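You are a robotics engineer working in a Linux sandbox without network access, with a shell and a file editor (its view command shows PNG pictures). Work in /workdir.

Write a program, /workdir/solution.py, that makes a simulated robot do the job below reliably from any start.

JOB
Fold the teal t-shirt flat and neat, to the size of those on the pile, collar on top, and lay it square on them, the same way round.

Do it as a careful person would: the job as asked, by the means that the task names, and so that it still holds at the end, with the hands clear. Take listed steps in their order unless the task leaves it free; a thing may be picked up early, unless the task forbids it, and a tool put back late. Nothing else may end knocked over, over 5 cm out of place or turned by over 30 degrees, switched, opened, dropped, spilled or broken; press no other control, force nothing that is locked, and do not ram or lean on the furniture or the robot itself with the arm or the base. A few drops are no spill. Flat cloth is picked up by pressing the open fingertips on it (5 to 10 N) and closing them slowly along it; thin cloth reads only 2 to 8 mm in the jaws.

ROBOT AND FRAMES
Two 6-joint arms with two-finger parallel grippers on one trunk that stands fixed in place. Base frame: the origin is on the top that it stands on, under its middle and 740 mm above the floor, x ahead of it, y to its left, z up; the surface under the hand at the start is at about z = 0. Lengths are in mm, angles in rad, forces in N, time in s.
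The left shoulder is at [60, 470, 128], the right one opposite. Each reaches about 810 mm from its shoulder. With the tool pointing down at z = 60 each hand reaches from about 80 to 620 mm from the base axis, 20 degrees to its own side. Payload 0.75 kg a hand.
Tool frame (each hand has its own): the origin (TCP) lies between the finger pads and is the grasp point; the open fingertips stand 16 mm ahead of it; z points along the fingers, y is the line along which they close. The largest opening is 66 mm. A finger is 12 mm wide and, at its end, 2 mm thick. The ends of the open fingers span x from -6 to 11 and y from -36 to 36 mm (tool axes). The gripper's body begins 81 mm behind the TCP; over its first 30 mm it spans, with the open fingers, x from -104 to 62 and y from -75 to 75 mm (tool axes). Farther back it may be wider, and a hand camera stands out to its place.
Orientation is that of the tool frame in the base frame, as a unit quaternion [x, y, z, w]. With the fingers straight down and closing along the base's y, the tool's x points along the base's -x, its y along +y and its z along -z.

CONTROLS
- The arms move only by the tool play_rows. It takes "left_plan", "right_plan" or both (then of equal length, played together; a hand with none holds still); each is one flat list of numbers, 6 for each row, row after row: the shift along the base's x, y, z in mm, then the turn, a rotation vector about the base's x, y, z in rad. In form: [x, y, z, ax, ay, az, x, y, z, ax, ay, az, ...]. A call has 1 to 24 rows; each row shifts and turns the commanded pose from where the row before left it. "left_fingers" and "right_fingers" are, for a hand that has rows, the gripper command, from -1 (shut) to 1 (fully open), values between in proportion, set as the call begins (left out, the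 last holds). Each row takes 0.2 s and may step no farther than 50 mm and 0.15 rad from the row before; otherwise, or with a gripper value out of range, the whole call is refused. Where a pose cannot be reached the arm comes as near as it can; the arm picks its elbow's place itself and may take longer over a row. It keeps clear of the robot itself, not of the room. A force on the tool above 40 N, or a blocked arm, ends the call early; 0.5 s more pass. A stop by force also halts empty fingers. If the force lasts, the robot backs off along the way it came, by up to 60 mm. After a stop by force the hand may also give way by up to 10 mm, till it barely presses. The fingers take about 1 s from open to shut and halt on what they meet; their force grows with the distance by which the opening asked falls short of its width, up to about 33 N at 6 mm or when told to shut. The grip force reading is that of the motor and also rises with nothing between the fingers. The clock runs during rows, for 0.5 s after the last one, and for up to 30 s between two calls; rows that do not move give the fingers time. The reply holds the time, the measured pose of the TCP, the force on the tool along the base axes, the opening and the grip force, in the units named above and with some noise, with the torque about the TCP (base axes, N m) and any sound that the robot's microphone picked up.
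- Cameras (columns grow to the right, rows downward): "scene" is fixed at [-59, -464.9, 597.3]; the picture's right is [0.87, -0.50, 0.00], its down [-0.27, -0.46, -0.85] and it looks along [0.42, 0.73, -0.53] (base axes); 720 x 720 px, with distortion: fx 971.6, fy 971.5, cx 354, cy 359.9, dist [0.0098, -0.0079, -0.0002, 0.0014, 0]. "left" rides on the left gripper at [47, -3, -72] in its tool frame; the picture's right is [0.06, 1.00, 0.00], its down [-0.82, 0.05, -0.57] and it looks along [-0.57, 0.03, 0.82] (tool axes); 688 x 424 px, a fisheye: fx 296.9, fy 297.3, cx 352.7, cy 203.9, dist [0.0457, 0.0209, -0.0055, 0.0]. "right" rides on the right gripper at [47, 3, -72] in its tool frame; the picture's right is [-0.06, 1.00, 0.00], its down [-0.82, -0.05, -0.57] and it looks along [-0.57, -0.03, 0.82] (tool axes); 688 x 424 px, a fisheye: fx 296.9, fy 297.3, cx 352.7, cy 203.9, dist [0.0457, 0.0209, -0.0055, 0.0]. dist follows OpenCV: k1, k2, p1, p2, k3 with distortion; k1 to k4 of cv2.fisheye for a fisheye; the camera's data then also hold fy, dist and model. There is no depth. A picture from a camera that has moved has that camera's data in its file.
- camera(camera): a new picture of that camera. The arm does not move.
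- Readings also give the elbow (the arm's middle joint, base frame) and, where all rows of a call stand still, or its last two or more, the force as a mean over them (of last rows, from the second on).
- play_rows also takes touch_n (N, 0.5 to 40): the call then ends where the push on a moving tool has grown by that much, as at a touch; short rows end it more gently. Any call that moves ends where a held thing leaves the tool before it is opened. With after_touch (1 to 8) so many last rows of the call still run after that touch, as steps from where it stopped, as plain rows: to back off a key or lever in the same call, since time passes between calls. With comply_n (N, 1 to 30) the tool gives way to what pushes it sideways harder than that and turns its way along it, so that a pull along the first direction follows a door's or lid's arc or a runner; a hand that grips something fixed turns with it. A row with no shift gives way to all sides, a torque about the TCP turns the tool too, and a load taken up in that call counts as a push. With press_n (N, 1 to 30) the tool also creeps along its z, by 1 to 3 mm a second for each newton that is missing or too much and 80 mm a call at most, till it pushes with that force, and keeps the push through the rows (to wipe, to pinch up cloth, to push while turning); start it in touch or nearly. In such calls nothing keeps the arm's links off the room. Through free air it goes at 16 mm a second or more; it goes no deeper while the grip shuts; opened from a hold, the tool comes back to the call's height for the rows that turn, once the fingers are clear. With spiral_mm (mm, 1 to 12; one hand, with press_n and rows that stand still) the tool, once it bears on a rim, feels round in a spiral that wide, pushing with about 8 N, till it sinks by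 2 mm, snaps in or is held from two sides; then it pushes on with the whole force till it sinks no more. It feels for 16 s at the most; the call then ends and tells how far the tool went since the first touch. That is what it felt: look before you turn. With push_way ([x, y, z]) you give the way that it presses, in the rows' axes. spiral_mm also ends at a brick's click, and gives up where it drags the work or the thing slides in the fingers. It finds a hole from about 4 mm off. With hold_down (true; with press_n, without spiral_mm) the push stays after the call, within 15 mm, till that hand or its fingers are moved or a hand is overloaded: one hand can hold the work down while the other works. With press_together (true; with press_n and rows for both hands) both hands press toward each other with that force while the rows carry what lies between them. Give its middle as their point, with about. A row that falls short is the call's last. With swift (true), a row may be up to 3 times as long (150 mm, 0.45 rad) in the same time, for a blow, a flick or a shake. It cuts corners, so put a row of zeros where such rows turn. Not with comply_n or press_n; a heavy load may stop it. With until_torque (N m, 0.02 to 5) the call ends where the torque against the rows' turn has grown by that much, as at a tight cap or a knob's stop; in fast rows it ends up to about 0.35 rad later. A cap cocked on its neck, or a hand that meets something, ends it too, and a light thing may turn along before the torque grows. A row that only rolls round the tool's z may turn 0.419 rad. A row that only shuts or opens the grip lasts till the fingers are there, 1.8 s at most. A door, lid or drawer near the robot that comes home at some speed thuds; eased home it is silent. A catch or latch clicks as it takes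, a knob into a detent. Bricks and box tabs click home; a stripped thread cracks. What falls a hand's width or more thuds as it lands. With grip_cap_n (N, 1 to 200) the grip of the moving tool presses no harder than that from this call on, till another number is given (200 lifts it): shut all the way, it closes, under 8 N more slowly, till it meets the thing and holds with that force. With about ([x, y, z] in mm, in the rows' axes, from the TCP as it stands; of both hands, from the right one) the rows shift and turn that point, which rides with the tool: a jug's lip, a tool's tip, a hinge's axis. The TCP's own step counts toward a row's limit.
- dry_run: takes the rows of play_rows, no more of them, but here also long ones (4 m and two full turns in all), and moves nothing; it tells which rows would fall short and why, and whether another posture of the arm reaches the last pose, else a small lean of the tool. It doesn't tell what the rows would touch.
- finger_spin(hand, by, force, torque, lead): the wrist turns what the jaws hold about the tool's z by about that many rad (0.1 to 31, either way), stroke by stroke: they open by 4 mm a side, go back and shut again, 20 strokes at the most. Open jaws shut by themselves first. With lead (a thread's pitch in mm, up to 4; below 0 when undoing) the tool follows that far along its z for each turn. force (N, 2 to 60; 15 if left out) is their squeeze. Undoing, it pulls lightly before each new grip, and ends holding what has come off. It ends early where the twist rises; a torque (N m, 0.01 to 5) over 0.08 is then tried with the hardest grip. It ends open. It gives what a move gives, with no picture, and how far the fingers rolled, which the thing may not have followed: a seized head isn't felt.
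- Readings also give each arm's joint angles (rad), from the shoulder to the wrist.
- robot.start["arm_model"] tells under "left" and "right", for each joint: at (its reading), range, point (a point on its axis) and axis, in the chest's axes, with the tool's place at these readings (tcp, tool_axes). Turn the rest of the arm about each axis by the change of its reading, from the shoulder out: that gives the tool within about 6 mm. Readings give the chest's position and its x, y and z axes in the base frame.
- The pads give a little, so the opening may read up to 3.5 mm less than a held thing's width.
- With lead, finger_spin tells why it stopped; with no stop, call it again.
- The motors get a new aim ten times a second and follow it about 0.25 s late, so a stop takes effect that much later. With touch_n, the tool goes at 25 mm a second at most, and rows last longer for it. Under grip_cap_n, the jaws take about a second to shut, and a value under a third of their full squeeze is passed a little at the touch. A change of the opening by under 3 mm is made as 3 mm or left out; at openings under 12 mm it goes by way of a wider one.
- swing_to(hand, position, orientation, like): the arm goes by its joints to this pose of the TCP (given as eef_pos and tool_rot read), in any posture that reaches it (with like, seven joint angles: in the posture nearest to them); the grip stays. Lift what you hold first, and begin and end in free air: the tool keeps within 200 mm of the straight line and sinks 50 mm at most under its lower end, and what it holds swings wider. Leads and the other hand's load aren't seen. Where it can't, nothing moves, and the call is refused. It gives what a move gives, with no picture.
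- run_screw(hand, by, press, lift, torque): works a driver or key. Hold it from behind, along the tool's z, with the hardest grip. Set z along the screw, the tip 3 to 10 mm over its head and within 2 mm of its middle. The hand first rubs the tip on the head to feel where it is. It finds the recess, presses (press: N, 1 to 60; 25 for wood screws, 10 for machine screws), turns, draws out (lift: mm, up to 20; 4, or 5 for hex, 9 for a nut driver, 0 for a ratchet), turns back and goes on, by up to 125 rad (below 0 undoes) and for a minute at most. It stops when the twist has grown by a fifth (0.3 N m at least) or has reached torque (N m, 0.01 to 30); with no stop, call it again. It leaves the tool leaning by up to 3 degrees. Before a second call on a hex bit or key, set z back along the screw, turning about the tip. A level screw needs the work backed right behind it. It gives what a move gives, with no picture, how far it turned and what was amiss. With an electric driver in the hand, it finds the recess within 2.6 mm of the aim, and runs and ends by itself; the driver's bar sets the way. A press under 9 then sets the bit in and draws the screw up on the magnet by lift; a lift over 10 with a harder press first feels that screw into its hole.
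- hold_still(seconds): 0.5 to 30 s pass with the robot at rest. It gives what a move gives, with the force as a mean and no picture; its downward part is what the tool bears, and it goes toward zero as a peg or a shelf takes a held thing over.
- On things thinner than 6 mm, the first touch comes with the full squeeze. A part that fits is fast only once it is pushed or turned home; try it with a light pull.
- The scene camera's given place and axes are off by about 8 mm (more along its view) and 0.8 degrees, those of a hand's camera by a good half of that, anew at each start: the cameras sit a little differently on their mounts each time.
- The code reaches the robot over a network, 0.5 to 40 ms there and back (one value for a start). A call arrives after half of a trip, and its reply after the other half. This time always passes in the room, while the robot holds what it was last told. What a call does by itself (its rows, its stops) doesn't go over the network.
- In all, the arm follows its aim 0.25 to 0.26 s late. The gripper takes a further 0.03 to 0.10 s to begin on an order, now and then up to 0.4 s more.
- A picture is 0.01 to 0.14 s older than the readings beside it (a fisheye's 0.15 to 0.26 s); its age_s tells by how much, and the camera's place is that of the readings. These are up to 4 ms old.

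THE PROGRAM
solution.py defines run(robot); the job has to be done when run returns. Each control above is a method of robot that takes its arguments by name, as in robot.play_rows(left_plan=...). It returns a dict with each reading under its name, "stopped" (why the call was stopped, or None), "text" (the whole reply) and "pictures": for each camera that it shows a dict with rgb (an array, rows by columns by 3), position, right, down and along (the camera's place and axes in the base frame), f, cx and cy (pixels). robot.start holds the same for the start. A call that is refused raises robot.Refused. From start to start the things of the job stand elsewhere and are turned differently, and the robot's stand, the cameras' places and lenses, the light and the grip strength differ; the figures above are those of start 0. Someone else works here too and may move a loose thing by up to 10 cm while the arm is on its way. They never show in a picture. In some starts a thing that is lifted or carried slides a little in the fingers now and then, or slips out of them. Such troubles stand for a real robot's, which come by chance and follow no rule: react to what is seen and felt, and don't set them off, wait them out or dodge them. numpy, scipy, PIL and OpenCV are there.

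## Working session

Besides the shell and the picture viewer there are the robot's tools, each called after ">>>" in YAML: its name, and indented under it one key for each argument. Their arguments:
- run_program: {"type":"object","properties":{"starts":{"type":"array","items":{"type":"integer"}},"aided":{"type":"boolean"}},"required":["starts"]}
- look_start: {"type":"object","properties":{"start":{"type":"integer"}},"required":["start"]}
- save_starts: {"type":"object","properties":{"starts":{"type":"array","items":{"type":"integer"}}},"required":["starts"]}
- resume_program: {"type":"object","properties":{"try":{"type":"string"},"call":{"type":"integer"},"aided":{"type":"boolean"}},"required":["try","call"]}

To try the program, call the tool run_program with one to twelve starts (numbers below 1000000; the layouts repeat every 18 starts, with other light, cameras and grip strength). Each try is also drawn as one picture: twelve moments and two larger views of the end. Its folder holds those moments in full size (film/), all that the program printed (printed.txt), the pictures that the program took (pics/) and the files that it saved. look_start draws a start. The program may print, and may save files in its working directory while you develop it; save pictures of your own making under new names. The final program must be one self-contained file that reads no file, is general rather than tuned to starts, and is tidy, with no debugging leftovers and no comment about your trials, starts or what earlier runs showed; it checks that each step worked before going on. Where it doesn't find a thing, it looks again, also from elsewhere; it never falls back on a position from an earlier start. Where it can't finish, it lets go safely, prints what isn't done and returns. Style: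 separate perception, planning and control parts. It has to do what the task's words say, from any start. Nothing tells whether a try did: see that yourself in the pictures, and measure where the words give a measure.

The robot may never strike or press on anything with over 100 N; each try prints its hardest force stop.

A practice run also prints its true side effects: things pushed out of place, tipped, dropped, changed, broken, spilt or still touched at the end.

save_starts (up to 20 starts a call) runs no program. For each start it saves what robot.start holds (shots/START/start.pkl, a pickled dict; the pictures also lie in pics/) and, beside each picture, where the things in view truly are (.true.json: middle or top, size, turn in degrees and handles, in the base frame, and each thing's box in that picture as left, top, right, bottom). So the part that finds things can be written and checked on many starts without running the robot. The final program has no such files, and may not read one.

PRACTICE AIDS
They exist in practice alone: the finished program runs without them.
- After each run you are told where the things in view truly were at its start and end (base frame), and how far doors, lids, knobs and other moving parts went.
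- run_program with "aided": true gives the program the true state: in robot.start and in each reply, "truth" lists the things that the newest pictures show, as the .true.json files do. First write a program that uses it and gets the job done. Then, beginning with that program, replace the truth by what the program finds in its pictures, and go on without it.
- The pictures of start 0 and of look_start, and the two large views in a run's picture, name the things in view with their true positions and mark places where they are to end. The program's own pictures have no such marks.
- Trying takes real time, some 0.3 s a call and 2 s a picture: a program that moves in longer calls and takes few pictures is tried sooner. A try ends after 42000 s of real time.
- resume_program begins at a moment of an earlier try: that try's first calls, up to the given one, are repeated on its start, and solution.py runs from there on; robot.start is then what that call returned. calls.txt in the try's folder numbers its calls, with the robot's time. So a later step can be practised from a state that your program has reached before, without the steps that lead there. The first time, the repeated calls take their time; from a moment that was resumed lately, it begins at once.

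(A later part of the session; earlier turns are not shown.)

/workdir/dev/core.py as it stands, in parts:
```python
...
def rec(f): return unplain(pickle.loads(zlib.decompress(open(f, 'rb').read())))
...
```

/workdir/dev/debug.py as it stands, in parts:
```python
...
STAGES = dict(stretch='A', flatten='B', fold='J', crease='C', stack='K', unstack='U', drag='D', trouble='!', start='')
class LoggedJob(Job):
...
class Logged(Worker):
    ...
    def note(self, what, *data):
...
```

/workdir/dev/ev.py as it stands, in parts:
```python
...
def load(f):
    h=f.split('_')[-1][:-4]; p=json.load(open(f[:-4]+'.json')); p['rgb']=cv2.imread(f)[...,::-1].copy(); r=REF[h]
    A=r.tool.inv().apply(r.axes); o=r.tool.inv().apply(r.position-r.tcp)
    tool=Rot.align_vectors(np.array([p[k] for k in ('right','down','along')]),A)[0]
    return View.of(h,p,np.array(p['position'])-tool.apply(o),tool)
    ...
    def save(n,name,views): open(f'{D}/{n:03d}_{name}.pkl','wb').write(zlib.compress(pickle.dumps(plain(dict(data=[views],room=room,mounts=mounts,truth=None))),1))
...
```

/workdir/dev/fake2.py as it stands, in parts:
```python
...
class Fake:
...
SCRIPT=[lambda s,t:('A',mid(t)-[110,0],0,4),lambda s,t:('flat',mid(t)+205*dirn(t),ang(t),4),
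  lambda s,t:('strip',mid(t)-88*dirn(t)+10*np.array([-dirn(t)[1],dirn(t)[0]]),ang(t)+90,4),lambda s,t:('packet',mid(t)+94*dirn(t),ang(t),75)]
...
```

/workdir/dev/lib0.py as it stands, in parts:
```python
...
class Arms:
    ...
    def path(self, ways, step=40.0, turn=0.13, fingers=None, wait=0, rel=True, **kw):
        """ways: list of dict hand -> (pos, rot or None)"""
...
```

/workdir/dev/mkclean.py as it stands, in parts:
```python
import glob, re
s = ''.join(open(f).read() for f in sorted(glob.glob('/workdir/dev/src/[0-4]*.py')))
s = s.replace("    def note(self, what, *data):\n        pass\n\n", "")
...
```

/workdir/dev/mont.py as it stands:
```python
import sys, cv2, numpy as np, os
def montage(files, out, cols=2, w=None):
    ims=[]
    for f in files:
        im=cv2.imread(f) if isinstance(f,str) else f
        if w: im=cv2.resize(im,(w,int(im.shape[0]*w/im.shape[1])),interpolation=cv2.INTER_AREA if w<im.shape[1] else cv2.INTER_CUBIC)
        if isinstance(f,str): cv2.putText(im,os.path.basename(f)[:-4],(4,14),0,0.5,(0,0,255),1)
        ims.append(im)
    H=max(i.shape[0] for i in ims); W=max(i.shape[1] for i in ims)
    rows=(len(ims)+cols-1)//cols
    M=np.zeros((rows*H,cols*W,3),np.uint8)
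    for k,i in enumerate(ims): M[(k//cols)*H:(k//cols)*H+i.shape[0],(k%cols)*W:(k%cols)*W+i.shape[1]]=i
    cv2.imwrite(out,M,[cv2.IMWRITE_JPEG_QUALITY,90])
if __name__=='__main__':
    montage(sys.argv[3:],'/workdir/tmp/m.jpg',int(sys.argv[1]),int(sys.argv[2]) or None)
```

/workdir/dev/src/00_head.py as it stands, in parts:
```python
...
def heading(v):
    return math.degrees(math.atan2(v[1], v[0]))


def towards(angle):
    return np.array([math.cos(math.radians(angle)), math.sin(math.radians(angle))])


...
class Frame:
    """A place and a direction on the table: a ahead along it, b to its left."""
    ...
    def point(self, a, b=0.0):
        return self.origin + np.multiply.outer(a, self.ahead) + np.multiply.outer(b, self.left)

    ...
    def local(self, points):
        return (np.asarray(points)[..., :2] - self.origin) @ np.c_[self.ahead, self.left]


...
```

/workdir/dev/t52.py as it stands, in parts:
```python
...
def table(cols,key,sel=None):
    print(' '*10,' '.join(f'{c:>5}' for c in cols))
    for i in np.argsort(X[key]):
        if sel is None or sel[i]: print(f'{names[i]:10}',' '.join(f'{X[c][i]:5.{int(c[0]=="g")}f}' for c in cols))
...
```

View /workdir/tmp/m.jpg

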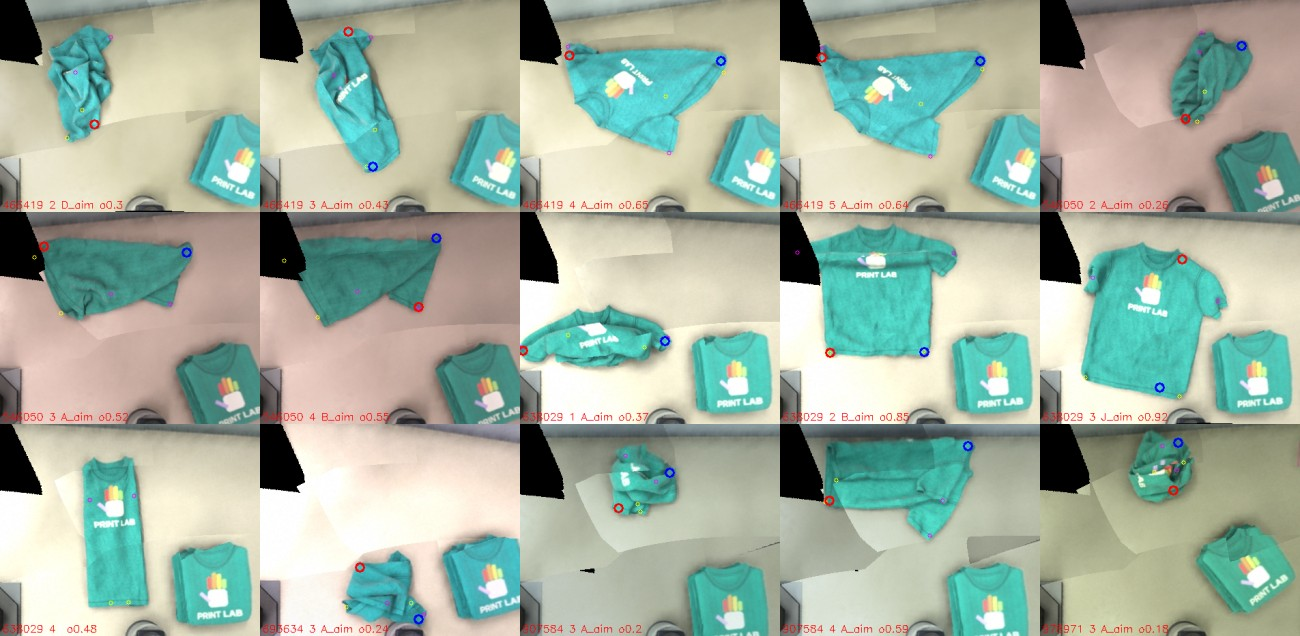

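```bash
cd /workdir/dev; python3 mkclean.py; cat fake2.py; cat src/05_arm.py src/10_cameras.py; nproc
```

```text
1498 lines
# rendered kinematic stand-in: python3 fake2.py START [stages]; shirt drawings follow the releases
import pickle, json, numpy as np, sys, os, importlib.util, cv2, math, shutil, time
from scipy.spatial.transform import Rotation as Rot
exec(open('/workdir/dev/lib0.py').read())
TEAL=(62,145,138)
def assets():
    f='/workdir/tmp/assets.pkl'
    if os.path.exists(f): return pickle.load(open(f,'rb'))
    def rect(s,name,z,c,ang):
        files,v,*_=pickle.load(open(f'/workdir/runs/006_start{s}/ba.pkl','rb')); k=[j for j,f in enumerate(files) if f.endswith(name+'.pkl')][0]
        pic=pickle.load(open(f'/workdir/runs/006_start{s}/c_{name}.pkl','rb'))['pic']; R=Rot.from_rotvec(v[k,:3],degrees=True)
        pic=dict(pic,position=pic['position']+v[k,3:],**{a:R.apply(pic[a]) for a in ('right','down','along')})
        A,B=np.meshgrid(np.arange(-200,200.),np.arange(-200,200.),indexing='ij'); t=math.radians(ang)
        P=np.stack([c[0]+A*math.cos(t)-B*math.sin(t),c[1]+A*math.sin(t)+B*math.cos(t),A*0+z],-1); uv=project(pic,P).astype(np.float32)
        im=cv2.remap(pic['rgb'],uv[...,0],uv[...,1],1); g=im.astype(float); m=((g[...,1]-g[...,0])/(g[...,1]+g[...,0]+15)>.2)
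        from scipy import ndimage
        m=ndimage.binary_fill_holes(ndimage.binary_closing(m,iterations=2)); l,_=ndimage.label(m); return im,l==l[200,200]
    pile=rect(5,'right_11',49,(214,-157),37.5); m=np.zeros((400,400),np.uint8)
    cv2.fillPoly(m,[np.array([(200+b,200+a) for a,b in [(-107,-85),(-107,85),(85,90),(107,52),(97,0),(107,-52),(85,-90)]])],1)
    im=pile[0].copy(); im[~pile[1]]=np.median(im[pile[1]],0)
    a=dict(pile=(im,m>0),heap=rect(5,'left_00',10,(225,177),48)); pickle.dump(a,open(f,'wb')); return a
AS=assets()
def drawing(poly,chest=None):
    im=np.zeros((800,800,3),np.uint8); im[:]=np.median(AS['pile'][0][AS['pile'][1]],0); m=np.zeros((800,800),np.uint8)
    if chest is not None: o=int(chest)+200; im[o+100:o+300,300:500]=AS['pile'][0][100:300,100:300]
    cv2.fillPoly(m,[np.array([(400+b,400+a) for a,b in poly],np.int32)],1); return im,m>0
def sym(half): return half+[(a,-b) for a,b in half[::-1]]
FLAT=sym([(200,0),(210,52),(175,125),(95,240),(15,200),(45,155),(-210,155)])
STRIP=sym([(200,0),(210,52),(190,80),(-210,80)])
SHAPES=dict(A=drawing(sym([(150,225),(100,225),(95,155),(-150,155)])),flat=drawing(FLAT,103),back=drawing(FLAT),strip=drawing(STRIP,103),backstrip=drawing(STRIP),
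    side=drawing([(200,0),(210,52),(175,125),(95,240),(15,200),(45,155),(-210,155),(-210,-90),(190,-90),(210,-52)]),
    side2=drawing([(a,-b) for a,b in [(200,0),(210,52),(175,125),(95,240),(15,200),(45,155),(-210,155),(-210,-90),(190,-90),(210,-52)]]),
    packet=AS['pile'],backpacket=drawing(sym([(97,0),(107,52),(85,90),(-107,90)])),heap=AS['heap'])
class Fake:
    class Refused(Exception): pass
    def __init__(s, n, script):
        s.start=pickle.load(open(f'/workdir/shots/{n}/start.pkl','rb')); th={}
        for c in ['scene','left','right']:
            for t in json.load(open(f'/workdir/shots/{n}/pics/000_{c}.true.json'))['things']: th[(t['name'],tuple(t['centre']))]=t
        s.start['truth']=s.truth=list(th.values()); s.st=dict(s.start,text=''); s.script=list(script); s.log=[]
        t=[t for t in s.truth if 'own_corners' in t][0]; c=np.array(t['own_corners']); d=c[3]-c[2]
        s.shirt=('heap',t['centre'][:2],math.degrees(math.atan2(d[1],d[0]))-90,4)
        p=max([t for t in s.truth if 'folded' in t['name']],key=lambda t:t['top_z']); c=np.array(p['corners'])[:,:2]; c=c[np.argsort(c[:,0])]; d=c[2]+c[3]-c[0]-c[1]
        s.pile=('pile',p['centre'][:2],math.degrees(math.atan2(d[1],d[0])),56)
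        s.cam={}; s.shut=False; rng=np.random.default_rng(0)
        s.table=np.clip(np.array([190,180,160])+cv2.GaussianBlur(rng.normal(0,40,(900,900)),(0,0),3)[...,None],0,255).astype(np.uint8); s.table[(WALL+400)//2:]=(100,112,130)
        for h in HANDS:
            p=s.start['pictures'][h]; R=Rot.from_quat(s.st[h+'_tool_rot']); r,c=np.indices((424,688)); x=(c-p['cx'])/p['f']; y=(r-p['cy'])/p['fy']; rr=np.hypot(x,y)+1e-9
            T=np.linspace(0,1.5,500); th=np.interp(rr,T*np.polyval(np.r_[p['dist'][::-1],1],T**2),T)
            ray=np.stack([np.sin(th)*x/rr,np.sin(th)*y/rr,np.cos(th)],-1); ax=R.inv().apply(np.array([p[k] for k in ('right','down','along')]))
            m=(np.hypot(c-352,r-204)>345).astype(np.uint8)
            for o in (-1,1):
                uv=project(p,np.array(s.st[h+'_eef_pos'])+R.apply([6,33.5*o,16])); cv2.fillPoly(m,[(np.array([[0,0],[-4,28],[55,300],[400,300],[400,60],[145,56]])*[o,1]+uv).astype(np.int32)],1)
            s.cam[h]=(R.inv().apply(p['position']-np.array(s.st[h+'_eef_pos'])),ax,ray@ax,m>0,p)
    def tips(s): return {h:np.array(s.st[h+'_eef_pos'])+Rot.from_quat(s.st[h+'_tool_rot']).apply([0,0,16]) for h in HANDS}
    def play_rows(s, **k):
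        s.st=dict(s.st); n=0; hs=[h for h in HANDS if h+'_plan' in k]
        for h in HANDS:
            if h in hs:
                r=np.reshape(k[h+'_plan'],(-1,6)); n=len(r); assert 0<n<=24
                assert np.linalg.norm(r[:,:3],axis=1).max()<=50 and np.linalg.norm(r[:,3:],axis=1).max()<=.15, (np.linalg.norm(r[:,:3],axis=1).max(), np.linalg.norm(r[:,3:],axis=1).max())
                R=Rot.from_quat(s.st[h+'_tool_rot']); p=np.array(s.st[h+'_eef_pos'])
                for v in r:
                    R=Rot.from_rotvec(v[3:])*R; p=p+v[:3]; q=ik(h,p,R)
                    if h=='right' and -470+305.9*math.sin(q[1])*math.sin(q[0])<-500: s.st['elbow reach']=f'{p.round()} {-470+305.9*math.sin(q[1])*math.sin(q[0]):.0f}'
                    if q[6]>603 or q[4]>2.2 or abs(q[5])>3.05: s.st[h+' hand out of reach']=f'{p.round()} {q.round(2)}'
                if 'press_n' in k: p[2]=1-R.apply([0,0,16])[2]
                s.st[h+'_eef_pos']=list(p); s.st[h+'_tool_rot']=list(R.as_quat())
                if h+'_fingers' in k: assert abs(k[h+'_fingers'])<=1; s.st[h+'_finger_gap']=max(6,33*(k[h+'_fingers']+1))
            else: assert h+'_fingers' not in k
        shut=any(s.st[h+'_finger_gap']<7 for h in HANDS)
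        if s.shut and not shut and s.script: s.shirt=s.script.pop(0)(s,s.tips())
        s.shut=shut; s.st['t']=round(s.st['t']+.2*n+.5,1); out=s.st; s.st={k:v for k,v in s.st.items() if 'reach' not in k}
        return out
    def hold_still(s,seconds): return s.st
    def camera(s, camera):
        if camera=='scene': return dict(pictures=s.start['pictures'],truth=s.truth)
        off,ax,ray,mask,p=s.cam[camera]; R=Rot.from_quat(s.st[camera+'_tool_rot']); pos=np.array(s.st[camera+'_eef_pos'])+R.apply(off); d=ray@R.as_matrix().T
        hit=lambda z:(pos[:2]+d[...,:2]*((z-pos[2])/np.minimum(d[...,2:],-1e-3))).clip(-5e3,5e3).astype(np.float32)
        P=hit(0); im=cv2.remap(s.table,(P[...,1]+900)/2,(P[...,0]+400)/2,1,borderMode=cv2.BORDER_REPLICATE)
        for name,c,ang,z in sorted((s.shirt,s.pile),key=lambda t:t[3]):
            tex,m=AS['pile'] if name=='pile' else SHAPES[name]; t=math.radians(ang); P=hit(z)-np.float32(c); o=len(tex)//2
            a=np.float32(P[...,0]*math.cos(t)+P[...,1]*math.sin(t)+o); b=np.float32(-P[...,0]*math.sin(t)+P[...,1]*math.cos(t)+o)
            w=cv2.remap(m.astype(np.float32),b,a,1)[...,None]; im=(im*(1-w)+w*cv2.remap(tex,b,a,1)).astype(np.uint8)
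        im[mask]=45; A=R.apply(ax)
        return dict(pictures={camera:dict(p,rgb=im,position=pos,right=A[0],down=A[1],along=A[2])},truth=s.truth)
WALL=int(os.environ.get('WALL',580))
mid=lambda t:(t['left'][:2]+t['right'][:2])/2
SCRIPT=[lambda s,t:('A',mid(t)-[110,0],0,4),lambda s,t:('flat',mid(t)+205*dirn(t),ang(t),4),
  lambda s,t:('strip',mid(t)-88*dirn(t)+10*np.array([-dirn(t)[1],dirn(t)[0]]),ang(t)+90,4),lambda s,t:('packet',mid(t)+94*dirn(t),ang(t),75)]
ang=lambda t:math.degrees(math.atan2(*(t['left']-t['right'])[1::-1]))-90
dirn=lambda t:np.array([math.cos(math.radians(ang(t))),math.sin(math.radians(ang(t)))])
if __name__=='__main__':
    if os.path.exists('/workdir/dev/script.py'): exec(open('/workdir/dev/script.py').read())
    for n in sys.argv[1:]:
        d=f'/workdir/tmp/fake{n}'; shutil.rmtree(d,ignore_errors=True); os.makedirs(d); os.chdir(d)
        spec=importlib.util.spec_from_file_location('sol','/workdir/solution.py'); m=importlib.util.module_from_spec(spec); sys.modules['sol']=m; spec.loader.exec_module(m)
        f=Fake(n,SCRIPT); t=time.time(); m.run(f); print(n,'t',f.st['t'],'cpu',round(time.time()-t))


# ---------------------------------------------------------------- the arms' geometry

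SHOULDER = {'left': np.array([60.0, 470.0, 128.0]), 'right': np.array([60.0, -470.0, 128.0])}
UPPER_ARM, FOREARM, WRIST = 305.9, 300.0, 199.8
SOFTNESS = np.radians([0.35, 0.23]) / 1000  # of shoulder and elbow, in rad per N mm
FRICTION = np.array([1700.0, 850.0])  # N mm
HAND_WEIGHT = 7.0  # N


def arm_links(hand, tcp, fingers):
    """Elbow, wrist and the elbow's axis, for TCP places and directions of the fingers."""
    wrist = tcp - WRIST * fingers
    reach = wrist - SHOULDER[hand]
    span = np.clip(np.linalg.norm(reach, axis=-1, keepdims=True), 50, UPPER_ARM + FOREARM - 0.01)
    along = (UPPER_ARM ** 2 - FOREARM ** 2 + span ** 2) / (2 * span)
    hinge = unit(np.cross(UP, reach))
    elbow = SHOULDER[hand] + along * unit(reach) + np.sqrt(UPPER_ARM ** 2 - along ** 2) * np.cross(unit(reach), hinge)
    return elbow, wrist, hinge


def turn_joints(hand, tcp, tool, angles):
    """Where the tool gets to when the six joints turn on by these angles."""
    fingers = tool.apply(UP)
    elbow, wrist, hinge = arm_links(hand, tcp, fingers)
    forearm = unit(wrist - elbow)
    joints = [(SHOULDER[hand], UP), (SHOULDER[hand], hinge), (elbow, hinge),
              (wrist, forearm), (wrist, unit(np.cross(forearm, fingers))), (wrist, fingers)]
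    for (point, axis), angle in zip(joints[::-1], angles[::-1]):
        turn = Rot.from_rotvec(axis * angle, degrees=True)
        tcp, tool = point + turn.apply(tcp - point), turn * tool
    return tcp, tool


def trailing(hand, tcp, fingers, force):
    """How far the tool will lie off its command along a track; force is the reading where the track begins."""
    elbow, wrist, hinge = arm_links(hand, tcp, fingers)
    joints = np.stack([np.broadcast_to(SHOULDER[hand], elbow.shape), elbow], 1)
    wrist_levers, tcp_levers = (np.cross(hinge[:, None], p[:, None] - joints) for p in (wrist, tcp))
    upper, fore = unit(elbow - SHOULDER[hand]), unit(wrist - elbow)
    angles = np.c_[np.arctan2(dot(upper, np.cross(hinge, UP)), upper[:, 2]), np.arccos(dot(upper, fore))]
    torques = [wrist_levers[0] @ force]
    for turn in np.diff(angles, axis=0):
        torques.append(np.clip(torques[-1] - turn / SOFTNESS, -FRICTION, FRICTION))
    return np.einsum('nj,nji->ni', SOFTNESS * (torques - HAND_WEIGHT * wrist_levers[..., 2]), tcp_levers)


# ---------------------------------------------------------------- perception: cameras

FINGER_CORNERS = np.array([[6.0, -33.5, TIP], [6.0, 33.5, TIP]])  # of the open fingers, in tool axes
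LENS_RADIUS = 330.0  # px


@dataclass
class View:
    """A hand camera's picture, with the camera's pose and the tool's."""
    hand: str
    rgb: np.ndarray
    position: np.ndarray
    axes: np.ndarray
    lens: dict
    tcp: np.ndarray
    tool: Rot
    clear: np.ndarray = None

    @classmethod
    def of(cls, hand, picture, tcp, tool):
        lens = {k: picture[k] for k in ('f', 'fy', 'cx', 'cy', 'dist')}
        axes = np.array([picture[k] for k in ('right', 'down', 'along')])
        return cls(hand, picture['rgb'], np.array(picture['position']), axes, lens, tcp, tool)

    def pixels(self, points):
        lens = self.lens
        x, y, z = np.moveaxis((points - self.position) @ self.axes.T, -1, 0)
        out = np.hypot(x, y) + 1e-9
        angle = np.minimum(np.arctan2(out, z), 1.4)
        scale = angle * np.polyval(np.r_[lens['dist'][::-1], 1], angle ** 2) / out
        return np.stack([lens['f'] * x * scale + lens['cx'], lens['fy'] * y * scale + lens['cy']], -1)

    def sample(self, image, points):
        uv = self.pixels(points).astype(np.float32)
        return cv2.remap(image, uv[..., 0], uv[..., 1], cv2.INTER_LINEAR)


@dataclass
class Mount:
    """What is learnt about a hand's camera and the arm that carries it."""
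    clear: np.ndarray  # the pixels that the fingers leave free
    tint: float  # the table's tealness
    shift: np.ndarray  # of the camera, in tool axes
    turn: np.ndarray = field(default_factory=lambda: np.zeros(3))  # of the camera, in tool axes
    offsets: np.ndarray = field(default_factory=lambda: np.zeros(6))  # of the joints from their readings

    def corrected(self, view):
        tcp, tool = turn_joints(view.hand, view.tcp, view.tool, self.offsets)
        to_tool = view.tool.inv()
        return replace(view, position=tcp + tool.apply(to_tool.apply(view.position - view.tcp) + self.shift),
                       axes=(tool * Rot.from_rotvec(self.turn, degrees=True) * to_tool).apply(view.axes),
                       tcp=tcp, tool=tool, clear=self.clear)


def tealness(rgb):
    red, green = rgb[..., 0].astype(np.float32), rgb[..., 1].astype(np.float32)
    return (green - red) / (green + red + 15)


def find_mount(views):
    """Measures the mount by the fingertips: they are what stays dark in all views of one camera."""
    first = views[0]
    greens = [cv2.GaussianBlur(v.rgb[..., 1].astype(np.float32), (0, 0), 0.7) for v in views]
    light = np.max([g / np.median(g[20:260, 270:440]) for g in greens], 0)
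    corners = first.tcp + first.tool.apply(FINGER_CORNERS)
    row, col = np.indices(light.shape)
    clear = (np.hypot(col - first.lens['cx'], row - first.lens['cy']) < LENS_RADIUS).astype(np.uint8)
    seen = []
    for (u, v), outward in zip(first.pixels(corners), (-1, 1)):
        near = np.hypot(col - u - 10 * outward, row - v - 10) < 48
        level = np.mean(np.percentile(light[near], [12, 60]))
        labels, _ = ndimage.label(ndimage.binary_opening(near & (light < level), iterations=1))
        finger = labels == 1 + np.argmax(np.bincount(labels.ravel())[1:])
        reach = np.where(finger, -row - 0.7 * outward * col, -np.inf)
        corner = np.array(np.unravel_index(reach.argmax(), reach.shape)[::-1], float)
        seen.append(corner)
        outline = np.array([[-5, -6], [-10, 28], [38, 300], [400, 300], [400, 48], [145, 46]]) * [outward, 1] + corner
        cv2.fillPoly(clear, [outline.astype(np.int32)], 0)

    def misses(shift):
        return np.r_[(first.pixels(corners - first.tool.apply(shift)) - seen).ravel(), shift / 4]

    table = np.concatenate([tealness(v.rgb)[20:260, 270:440].ravel() for v in views])
    return Mount(clear, float(np.median(table[table < 0.12])), least_squares(misses, np.zeros(3)).x)


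def landmarks(view, height=30.0):
    """Small features of a view, as their rough places and their descriptors."""
    chart = Chart.around(Frame(np.array([250.0, 0.0]), 0.0), 720, 1000, 1.0)
    points = chart.points(height)
    grey = view.sample(cv2.cvtColor(view.rgb, cv2.COLOR_RGB2GRAY), points)
    usable = cv2.erode(view.sample(view.clear, points), np.ones((9, 9)))
    sift = cv2.SIFT_create(contrastThreshold=0.008)
    spots = list({(round(k.pt[0]), round(k.pt[1])): k for k in sift.detect(grey, usable)}.values())
    for spot in spots:
        spot.angle = 0
    spots, descriptors = sift.compute(grey, spots)
    places = chart.place(np.array([k.pt[::-1] for k in spots]).reshape(-1, 2))
    return np.c_[places, np.full(len(places), height)], descriptors


def match_landmarks(views):
    """Pairs of rays (in their cameras' axes) that show the same feature, with the numbers of their views."""
    found = [landmarks(v) for v in views]
    rays = [unit(places - v.position) @ v.axes.T for v, (places, _) in zip(views, found)]
    pairs = []
    for (i, (places_i, looks_i)), (j, (places_j, looks_j)) in itertools.combinations(enumerate(found), 2):
        if distance(views[i].position, views[j].position) < 50 or min(len(places_i), len(places_j)) < 2:
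            continue
        for best, second in cv2.BFMatcher().knnMatch(looks_i, looks_j, k=2):
            a, b = best.queryIdx, best.trainIdx
            if best.distance < 0.7 * second.distance and distance(places_i[a], places_j[b]) < 110:
                pairs.append((i, j, rays[i][a], rays[j][b]))
    if len(pairs) < 40:
        raise Trouble('the views have too little in common')
    return [np.array(column) for column in zip(*pairs)]


def cross_rays(views, pairs):
    """By how many pixels each pair of rays misses, and where they come closest."""
    first, second, rays_a, rays_b = pairs
    eyes, axes = np.array([v.position for v in views]), np.array([v.axes for v in views])
    a, b = np.einsum('ni,nij->nj', rays_a, axes[first]), np.einsum('ni,nij->nj', rays_b, axes[second])
    base = eyes[second] - eyes[first]
    miss = 150 * (dot(unit(np.cross(a, base)), b) - dot(unit(np.cross(b, base)), a))
    cos = dot(a, b)
    depth = (dot(base, a) - cos * dot(base, b)) / (1 - cos ** 2 + 1e-9)
    return miss, eyes[first] + a * depth[:, None]


def adjust_mounts(views, mounts):
    """The mounts with which the views agree best, and the places of the features in them."""
    pairs = match_landmarks([mounts[v.hand].corrected(v) for v in views])
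    likely = np.array([0.5, 0.5, 0.5, 1.0, 0.5, 0.5, 2.5, 2.5, 2.5])

    def adjusted(x):
        return {h: replace(mounts[h], turn=e[:3], offsets=e[3:]) for h, e in zip(HANDS, x.reshape(2, -1) * likely)}

    def crossed(x):
        trial = adjusted(x)
        return cross_rays([trial[v.hand].corrected(v) for v in views], pairs)

    def residuals(x, scale):
        miss = crossed(x)[0]
        return np.r_[np.sign(miss) * np.sqrt(np.log1p((miss / scale) ** 2)), x]

    x = np.zeros(2 * len(likely))
    for scale in (10, 4, 2, 1):
        x = least_squares(residuals, x, args=(scale,), max_nfev=8).x
    miss, places = crossed(x)
    return adjusted(x), places[abs(miss) < 1]
2
```

```bash
cd /workdir/dev; cat > t69.py <<'E'
exec(open('/workdir/dev/core.py').read())
L={}
for f in sorted(glob.glob('/workdir/runs/03[035]_start*/*K_pile.pkl')):
    n=int(f.split('start')[1].split('/')[0])%18
    if n in L: continue
    r=rec(f)['room']; t=[t for t in json.load(open(f'/workdir/shots/{n}/pics/000_left.true.json'))['things'] if 'own_corners' in t][0]; c=np.array(t['own_corners'])
    L[n]=[*r.pile.frame.origin,r.pile.frame.angle,np.linalg.norm(r.wall.origin),r.wall.angle,*t['centre'][:2],heading(c[3]-c[2])-90]
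X=np.array([L[n] for n in sorted(L)]); np.save('/workdir/tmp/layouts.npy',X)
for n,x in zip(sorted(L),X):
    w=Frame(towards(x[4])*x[3],x[4]); print(n,x.round(),'| in wall frame: pile',w.local(x[:2]).round(),round(x[2]-x[4]),'heap',w.local(x[5:7]).round(),round(x[7]-x[4]))
E
python3 t69.py
```

```text
0 [ 145. -228.   22.  637.    4.  312.   22.   36.] | in wall frame: pile [-508. -238.] 18 heap [-324.    0.] 32
1 [ 162. -179.    5.  615.   -3.  338.   93.   13.] | in wall frame: pile [-443. -170.] 8 heap [-282.  111.] 16
2 [ 117. -208.   21.  613.    5.  220.   99.   45.] | in wall frame: pile [-515. -217.] 16 heap [-385.   79.] 40
3 [ 157. -257.  -23.  593.    8.  220.  106.   62.] | in wall frame: pile [-471. -275.] -30 heap [-361.   76.] 54
4 [ 185. -221.   16.  625.   -8.  330.   46.   30.] | in wall frame: pile [-409. -191.] 24 heap [-305.   94.] 38
5 [ 210. -157.   37.  607.    4.  225.  177.   48.] | in wall frame: pile [-409. -171.] 33 heap [-370.  161.] 44
6 [ 101. -167.    6.  597.    0.  305.  108.   20.] | in wall frame: pile [-498. -168.] 6 heap [-291.  105.] 20
7 [ 209. -235.   12.  601.    4.  219.   73.   13.] | in wall frame: pile [-411. -251.] 8 heap [-377.   56.] 9
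8 [ 130. -184.    8.  587.   11.  205.  139.   34.] | in wall frame: pile [-495. -206.] -3 heap [-359.   97.] 23
9 [  83. -236.  -18.  607.   -8.  335.   42.   40.] | in wall frame: pile [-490. -221.] -10 heap [-282.   91.] 49
10 [ 143. -216.   24.  603.    7.  285.  159.   62.] | in wall frame: pile [-487. -231.] 17 heap [-301.  123.] 55
11 [ 103. -194.   -9.  615.   -7.  327.   42.   22.] | in wall frame: pile [-489. -180.] -2 heap [-296.   82.] 29
12 [ 136. -213.  -20.  591.   -9.  327.   69.   15.] | in wall frame: pile [-424. -189.] -11 heap [-279.  119.] 24
13 [ 137. -246.  -13.  605.  -12.  286.   -5.   18.] | in wall frame: pile [-420. -212.] -1 heap [-324.   55.] 30
14 [ 188. -221.   10.  615.    0.  317.  104.   42.] | in wall frame: pile [-427. -221.] 10 heap [-298.  104.] 42
15 [  96. -227.  -21.  625.   -6.  342.   35.   30.] | in wall frame: pile [-508. -216.] -16 heap [-288.   68.] 35
16 [ 157. -259.   -9.  619.   -4.  266.   68.   31.] | in wall frame: pile [-445. -247.] -5 heap [-358.   86.] 35
17 [ 196. -156.   19.  591.   -2.  322.  146.    8.] | in wall frame: pile [-390. -149.] 21 heap [-274.  157.] 10
```

```bash
cd /workdir/dev; cat > e25.py <<'E'

def run(robot):
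    W = Logged(robot)
    W.note = lambda what, *d: Logged.note(W, what, *d) if what in ('plan', 'pressed') else None
    job = LoggedJob(W)
    job.run()
    print(''.join(STAGES[d] for d in job.history))
E
cat > t70.py <<'E'
# random layouts in the kinematic stand-in
import os; os.environ['OMP_NUM_THREADS']='1'
__name__='x'; exec(open('/workdir/dev/fake2.py').read()); import glob,io,contextlib,types,re,traceback
cv2.setNumThreads(1)
src=''.join(open(f).read() for f in sorted(glob.glob('/workdir/dev/src/[0-4]*.py'))+['/workdir/dev/debug.py','/workdir/dev/e25.py'])
m=types.ModuleType('sol'); sys.modules['sol']=m; exec(compile(src,'sol','exec'),m.__dict__)
def sample(seed):
    r=np.random.default_rng(seed); U=r.uniform
    while True:
        a=U(-12,12); w=m.Frame(m.towards(a)*U(580,640),a); side=U(-35,35)
        p=m.Frame(w.point(U(-525,-385),side+U(-255,-170)),a+U(-35,35)); h=m.Frame(w.point(U(-390,-270),side+U(30,140)),a+U(5,60))
        far=lambda q:(abs(p.local(np.array(q,float)))-[111,93]).clip(0)
        if np.linalg.norm(far([0,0]))>62 and np.linalg.norm(far(h.origin))>140 and np.linalg.norm(far([60,-470]))>100 and abs(p.angle)<42: return w,p,h
for seed in map(int,sys.argv[1:]):
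    w,p,h=sample(seed)
    d=f'/workdir/tmp/rnd{seed}'; shutil.rmtree(d,ignore_errors=True); os.makedirs(d); os.chdir(d)
    f=Fake(9,SCRIPT); f.shirt=('heap',h.origin,h.angle,4); f.pile=('pile',p.origin,p.angle,56)
    f.table[450:]=f.table[:450]; r,c=np.indices((900,900)); f.table[w.local(np.dstack([2*r-400,2*c-900]))[...,0]>0]=(100,112,130)
    o=io.StringIO()
    with contextlib.redirect_stdout(o):
        try: m.run(f)
        except Exception: print(traceback.format_exc()[-400:])
    L=open('log.txt').read() if os.path.exists('log.txt') else ''
    print(seed,'pile',p.origin.round(),round(p.angle),'wall',round(np.linalg.norm(w.origin)),round(w.angle),'heap',h.origin.round(),round(h.angle),'|',' '.join(re.findall(r'cost (\d+)',L)),'| pats',L.count('C pressed'),L.count('Z pressed'),'reach',''.join(re.findall(r'!! (\w?)',L)),'|',o.getvalue().replace('\n',';')[:230],flush=True)
E
(timeout 1700 python3 t70.py $(seq 0 2 59) > ../tmp/r0.txt 2>&1 &) ; timeout 1700 python3 t70.py $(seq 1 2 59) > ../tmp/r1.txt 2>&1; sleep 60; sort -n ../tmp/r0.txt ../tmp/r1.txt
```

```text
Still running in the background as job /tmp/bash_jobs.1000/417d5803b72d (pid 12724).
```

```bash
cat /tmp/bash_jobs.1000/417d5803b72d/stdout | cut -c1-260 | sed 's/  */ /g'; cat /tmp/bash_jobs.1000/417d5803b72d/stderr | tail
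```

```text
0 pile [ 86. -213.] 32 wall 596 3 heap [274. 94.] 38 | 87 664 619 546 | pats 10 10 reach | Done.;ABJCK;
1 pile [ 246. -252.] -5 wall 637 0 heap [346. 52.] 36 | 121 596 606 457 | pats 10 10 reach | Done.;ABJCK;
2 pile [ 164. -212.] -2 wall 614 4 heap [292. 131.] 46 | 186 611 622 357 | pats 10 10 reach ZZ | Done.;ABJCK;
3 pile [ 109. -249.] -15 wall 594 -10 heap [270. 22.] 35 | 237 580 633 630 | pats 10 10 reach ZZZZZZZ | Done.;ABJCK;
4 pile [ 173. -186.] 35 wall 634 1 heap [286. 140.] 57 | 143 741 615 339 | pats 10 10 reach K | Done.;ABJCK;
5 pile [ 174. -229.] -1 wall 628 7 heap [281. 72.] 15 | 214 555 624 386 | pats 10 10 reach | Done.;ABJCK;
6 pile [ 131. -178.] 10 wall 601 1 heap [291. 62.] 43 | 188 730 618 333 | pats 10 10 reach | Done.;ABJCK;
7 pile [ 151. -203.] 29 wall 634 3 heap [237. 152.] 52 | 141 714 617 363 | pats 10 10 reach ZZZZ | Done.;ABJCK;
8 pile [ 210. -210.] -12 wall 639 -4 heap [305. 36.] 7 | 172 734 621 376 | pats 10 10 reach | Done.;ABJCK;
9 pile [ 208. -157.] 38 wall 597 9 heap [285. 185.] 15 | 10483 825 724 294 | pats 10 10 reach K | Done.;ABJCK;
10 pile [ 123. -168.] -15 wall 592 11 heap [252. 197.] 39 | 272 680 642 434 | pats 10 10 reach | Done.;ABJCK;
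11 pile [ 51. -246.] 21 wall 610 -9 heap [234. 15.] 48 | 118 620 614 649 | pats 10 10 reach | Done.;ABJCK;
12 pile [ 110. -260.] -25 wall 637 -6 heap [328. -13.] 48 | 237 581 640 832 | pats 10 10 reach | Done.;ABJCK;
13 pile [ 176. -202.] 40 wall 631 9 heap [303. 99.] 64 | 157 736 605 374 | pats 10 10 reach | Done.;ABJCK;
14 pile [ 221. -157.] 11 wall 602 8 heap [283. 164.] 39 | 201 763 641 204 | pats 10 10 reach | Done.;ABJCK;
15 pile [ 127. -208.] -20 wall 629 5 heap [320. 83.] 35 | 163 628 623 530 | pats 10 10 reach | Done.;ABJCK;
16 pile [ 136. -227.] -32 wall 606 2 heap [318. 104.] 9 | 89 635 621 737 | pats 10 10 reach Z | Done.;ABJCK;
17 pile [ 148. -214.] 0 wall 590 8 heap [234. 136.] 54 | 201 620 649 362 | pats 10 10 reach Z | Done.;ABJCK;
18 pile [ 102. -192.] 2 wall 623 -2 heap [313. 65.] 29 | 87 636 622 407 | pats 10 10 reach | Done.;ABJCK;
19 pile [ 111. -248.] 13 wall 636 -2 heap [342. 62.] 20 | 58 591 640 480 | pats 10 10 reach ZZZZ | Done.;ABJCK;
20 pile [ 132. -260.] -35 wall 608 -5 heap [239. 90.] 38 | 97 591 640 897 | pats 10 10 reach | Done.;ABJCK;
21 pile [ 125. -173.] 40 wall 616 7 heap [269. 89.] 64 | 158 742 638 483 | pats 10 10 reach | Done.;ABJCK;
22 pile [ 164. -255.] -19 wall 616 1 heap [321. 52.] 12 | 223 594 640 624 | pats 10 10 reach | Done.;ABJCK;
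23 pile [ 127. -216.] 29 wall 618 5 heap [250. 48.] 49 | 165 670 612 435 | pats 10 10 reach | Done.;ABJCK;
24 pile [ 135. -212.] 1 wall 604 -4 heap [322. 22.] 42 | 192 604 622 375 | pats 10 10 reach Z | Done.;ABJCK;
25 pile [ 131. -175.] -31 wall 626 -7 heap [313. 90.] 42 | 140 721 614 585 | pats 10 10 reach Z | Done.;ABJCK;
26 pile [ 188. -250.] -29 wall 610 -8 heap [260. 45.] 44 | 151 612 623 10748 | pats 10 10 reach ZZ | Done.;ABJCK;
27 pile [ 233. -160.] -3 wall 604 11 heap [236. 136.] 30 | 10191 893 664 257 | pats 10 10 reach | Done.;ABJCK;
28 pile [ 145. -213.] -3 wall 633 8 heap [322. 203.] 43 | 264 596 636 377 | pats 10 10 reach | Done.;ABJCK;
29 pile [ 219. -199.] 3 wall 627 -6 heap [272. 102.] 22 | 175 748 591 285 | pats 10 10 reach | Done.;ABJCK;
30 pile [ 204. -204.] 1 wall 595 2 heap [293. 119.] 48 | 158 744 644 310 | pats 10 10 reach | Done.;ABJCK;
31 pile [ 155. -162.] -23 wall 584 10 heap [187. 94.] 69 | 264 752 675 448 | pats 10 10 reach | Done.;ABJCK;
32 pile [ 104. -222.] 25 wall 614 -8 heap [350. 46.] 43 | 72 633 624 460 | pats 10 10 reach | Done.;ABJCK;
33 pile [ 121. -179.] -11 wall 614 -1 heap [318. 111.] 15 | 171 664 630 419 | pats 10 10 reach | Done.;ABJCK;
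34 pile [ 256. -181.] 37 wall 635 11 heap [330. 210.] 23 | 376 760 611 240 | pats 10 10 reach | Done.;ABJCK;
35 pile [ 200. -230.] -39 wall 608 -4 heap [282. 142.] 46 | 146 639 620 10742 | pats 10 10 reach K | Done.;ABJCK;
36 pile [ 112. -186.] -7 wall 604 -8 heap [296. 115.] 11 | 162 638 626 410 | pats 10 10 reach | Done.;ABJCK;
37 pile [ 214. -241.] 1 wall 620 5 heap [346. 37.] 20 | 223 715 601 392 | pats 10 10 reach | Done.;ABJCK;
38 pile [ 158. -161.] -33 wall 595 0 heap [306. 98.] 29 | 152 740 634 562 | pats 10 10 reach | Done.;ABJCK;
39 pile [ 130. -231.] 20 wall 612 0 heap [240. 30.] 57 | 281 625 619 407 | pats 10 10 reach ZZZZ | Done.;ABJCK;
40 pile [ 120. -155.] 35 wall 622 6 heap [278. 125.] 44 | 156 755 649 438 | pats 10 10 reach | Done.;ABJCK;
41 pile [ 252. -164.] 0 wall 626 11 heap [279. 125.] 35 | 174 870 650 238 | pats 10 10 reach | Done.;ABJCK;
42 pile [ 203. -200.] 40 wall 606 7 heap [289. 176.] 19 | 312 741 613 309 | pats 10 10 reach ZZZZZZ | Done.;ABJCK;
43 pile [ 190. -227.] -16 wall 583 4 heap [281. 43.] 32 | 187 591 648 467 | pats 10 10 reach Z | Done.;ABJCK;
44 pile [ 252. -170.] 18 wall 637 3 heap [244. 124.] 57 | 170 11008 605 198 | pats 10 10 reach | Done.;ABJCK;
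45 pile [ 206. -187.] 21 wall 612 2 heap [314. 124.] 29 | 173 737 618 256 | pats 10 10 reach | Done.;ABJCK;
46 pile [ 177. -164.] -19 wall 585 10 heap [249. 144.] 43 | 10230 768 653 387 | pats 10 10 reach | Done.;ABJCK;
47 pile [ 132. -163.] -7 wall 625 6 heap [246. 148.] 39 | 161 703 620 362 | pats 10 10 reach | Done.;ABJCK;
48 pile [ 178. -207.] 23 wall 616 -3 heap [300. 75.] 45 | 148 708 608 299 | pats 10 10 reach ZZ | Done.;ABJCK;
49 pile [ 166. -217.] -37 wall 616 -3 heap [326. 113.] 30 | 93 681 612 741 | pats 10 10 reach KZ | Done.;ABJCK;
50 pile [ 267. -201.] 17 wall 630 7 heap [235. 124.] 34 | 159 795 615 246 | pats 10 10 reach K | Done.;ABJCK;
51 pile [ 141. -183.] -9 wall 598 11 heap [283. 148.] 39 | 189 635 642 369 | pats 10 10 reach Z | Done.;ABJCK;
52 pile [ 100. -202.] 36 wall 614 3 heap [270. 46.] 21 | 116 720 617 526 | pats 10 10 reach ZZ | Done.;ABJCK;
53 pile [ 180. -196.] -16 wall 598 6 heap [286. 148.] 50 | 166 721 630 404 | pats 10 10 reach Z | Done.;ABJCK;
54 pile [ 142. -203.] 29 wall 608 10 heap [236. 181.] 67 | 186 716 623 395 | pats 10 10 reach ZZZZ | Done.;ABJCK;
55 pile [ 170. -211.] 26 wall 632 8 heap [308. 159.] 17 | 243 726 605 329 | pats 10 10 reach ZZZZ | Done.;ABJCK;
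56 pile [ 173. -159.] -13 wall 581 5 heap [253. 128.] 43 | 209 709 662 319 | pats 10 10 reach | Done.;ABJCK;
57 pile [ 146. -187.] -20 wall 608 4 heap [258. 154.] 25 | 211 669 617 464 | pats 10 10 reach | Done.;ABJCK;
58 pile [ 120. -211.] -30 wall 633 -5 heap [281. 5.] 29 | 147 632 620 687 | pats 10 10 reach Z | Done.;ABJCK;
59 pile [ 167. -260.] -22 wall 630 2 heap [236. 119.] 13 | 234 592 633 705 | pats 10 10 reach | Done.;ABJCK;
```

```bash
cd /workdir/tmp; grep -H '!!' rnd*/log.txt | sed 's/\/log.txt: *//; s/  */ /g' | cut -c1-130 | head -70
```

```text
rnd16!! Z 281.9 elbow reach [ 64. -252. 141.] -500
rnd17!! Z 277.2 elbow reach [ 102. -272. 141.] -500
rnd19!! Z 274.5 elbow reach [ 76. -316. 135.] -503
rnd19!! Z 279.2 elbow reach [ 76. -315. 139.] -504
rnd19!! Z 292.1 elbow reach [ 71. -291. 137.] -501
rnd19!! Z 296.8 elbow reach [ 71. -291. 140.] -501
rnd2!! Z 292.6 elbow reach [ 116. -244. 138.] -500
rnd2!! Z 297.3 elbow reach [ 116. -243. 142.] -501
rnd24!! Z 281.3 elbow reach [ 90. -271. 141.] -501
rnd25!! Z 309.5 elbow reach [ 141. -252. 142.] -501
rnd26!! Z 275.2 elbow reach [ 117. -280. 136.] -500
rnd26!! Z 279.9 elbow reach [ 118. -279. 141.] -501
rnd3!! Z 274.8 elbow reach [ 51. -293. 136.] -503
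rnd3!! Z 279.5 elbow reach [ 51. -293. 140.] -504
rnd3!! Z 292.4 elbow reach [ 57. -269. 137.] -500
rnd3!! Z 297.1 elbow reach [ 57. -268. 141.] -501
rnd3!! Z 304.8 elbow reach [ 143. -316. 136.] -501
rnd3!! Z 309.5 elbow reach [ 143. -316. 140.] -503
rnd3!! Z 327.1 elbow reach [ 149. -291. 141.] -500
rnd35!! K 293.3 right hand out of reach [ 111. -214. 129.] [ 1. -0. 2.1 0.5 1.2 -3.1 313.1]
rnd39!! Z 273.5 elbow reach [ 104. -302. 135.] -502
rnd39!! Z 278.2 elbow reach [ 104. -302. 140.] -503
rnd39!! Z 291.1 elbow reach [ 96. -278. 137.] -500
rnd39!! Z 295.8 elbow reach [ 96. -278. 141.] -501
rnd4!! K 250.2 elbow reach [ 124. -277. 105.] -505
rnd42!! Z 276.0 elbow reach [ 206. -280. 138.] -506
rnd42!! Z 277.3 elbow reach [ 205. -280. 120.] -501
rnd42!! Z 280.7 elbow reach [ 205. -279. 142.] -507
rnd42!! Z 281.8 elbow reach [ 187. -255. 139.] -500
rnd42!! Z 293.2 elbow reach [ 189. -259. 139.] -502
rnd42!! Z 297.9 elbow reach [ 188. -258. 142.] -503
rnd43!! Z 297.1 elbow reach [ 133. -249. 142.] -501
rnd48!! Z 292.5 elbow reach [ 146. -258. 138.] -500
rnd48!! Z 297.2 elbow reach [ 146. -258. 142.] -501
rnd49!! K 287.3 right hand out of reach [ 79. -203. 120.] [ 1. 0. 2.1 0.8 1.2 3.1 293.9]
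rnd49!! Z 318.1 elbow reach [ 92. -236. 142.] -501
rnd50!! K 251.2 elbow reach [ 189. -271. 105.] -505
rnd51!! Z 279.5 elbow reach [ 86. -237. 142.] -500
rnd52!! Z 280.9 elbow reach [ 96. -277. 140.] -500
rnd52!! Z 286.9 elbow reach [ 63. -232. 142.] -501
rnd53!! Z 280.1 elbow reach [ 117. -244. 142.] -501
rnd54!! Z 275.3 elbow reach [ 129. -280. 136.] -503
rnd54!! Z 280.0 elbow reach [ 128. -279. 141.] -504
rnd54!! Z 292.5 elbow reach [ 117. -258. 138.] -501
rnd54!! Z 297.2 elbow reach [ 116. -257. 141.] -502
rnd55!! Z 272.4 elbow reach [ 153. -287. 136.] -501
rnd55!! Z 277.1 elbow reach [ 153. -286. 141.] -503
rnd55!! Z 289.6 elbow reach [ 142. -264. 138.] -500
rnd55!! Z 294.3 elbow reach [ 142. -263. 141.] -501
rnd58!! Z 329.1 elbow reach [ 145. -266. 142.] -500
rnd7!! Z 269.4 elbow reach [ 138. -279. 136.] -500
rnd7!! Z 274.1 elbow reach [ 137. -279. 141.] -501
rnd7!! Z 275.4 elbow reach [ 129. -261. 141.] -500
rnd7!! Z 280.1 elbow reach [ 111. -230. 142.] -502
rnd9!! K 250.7 elbow reach [ 161. -251. 104.] -502
```

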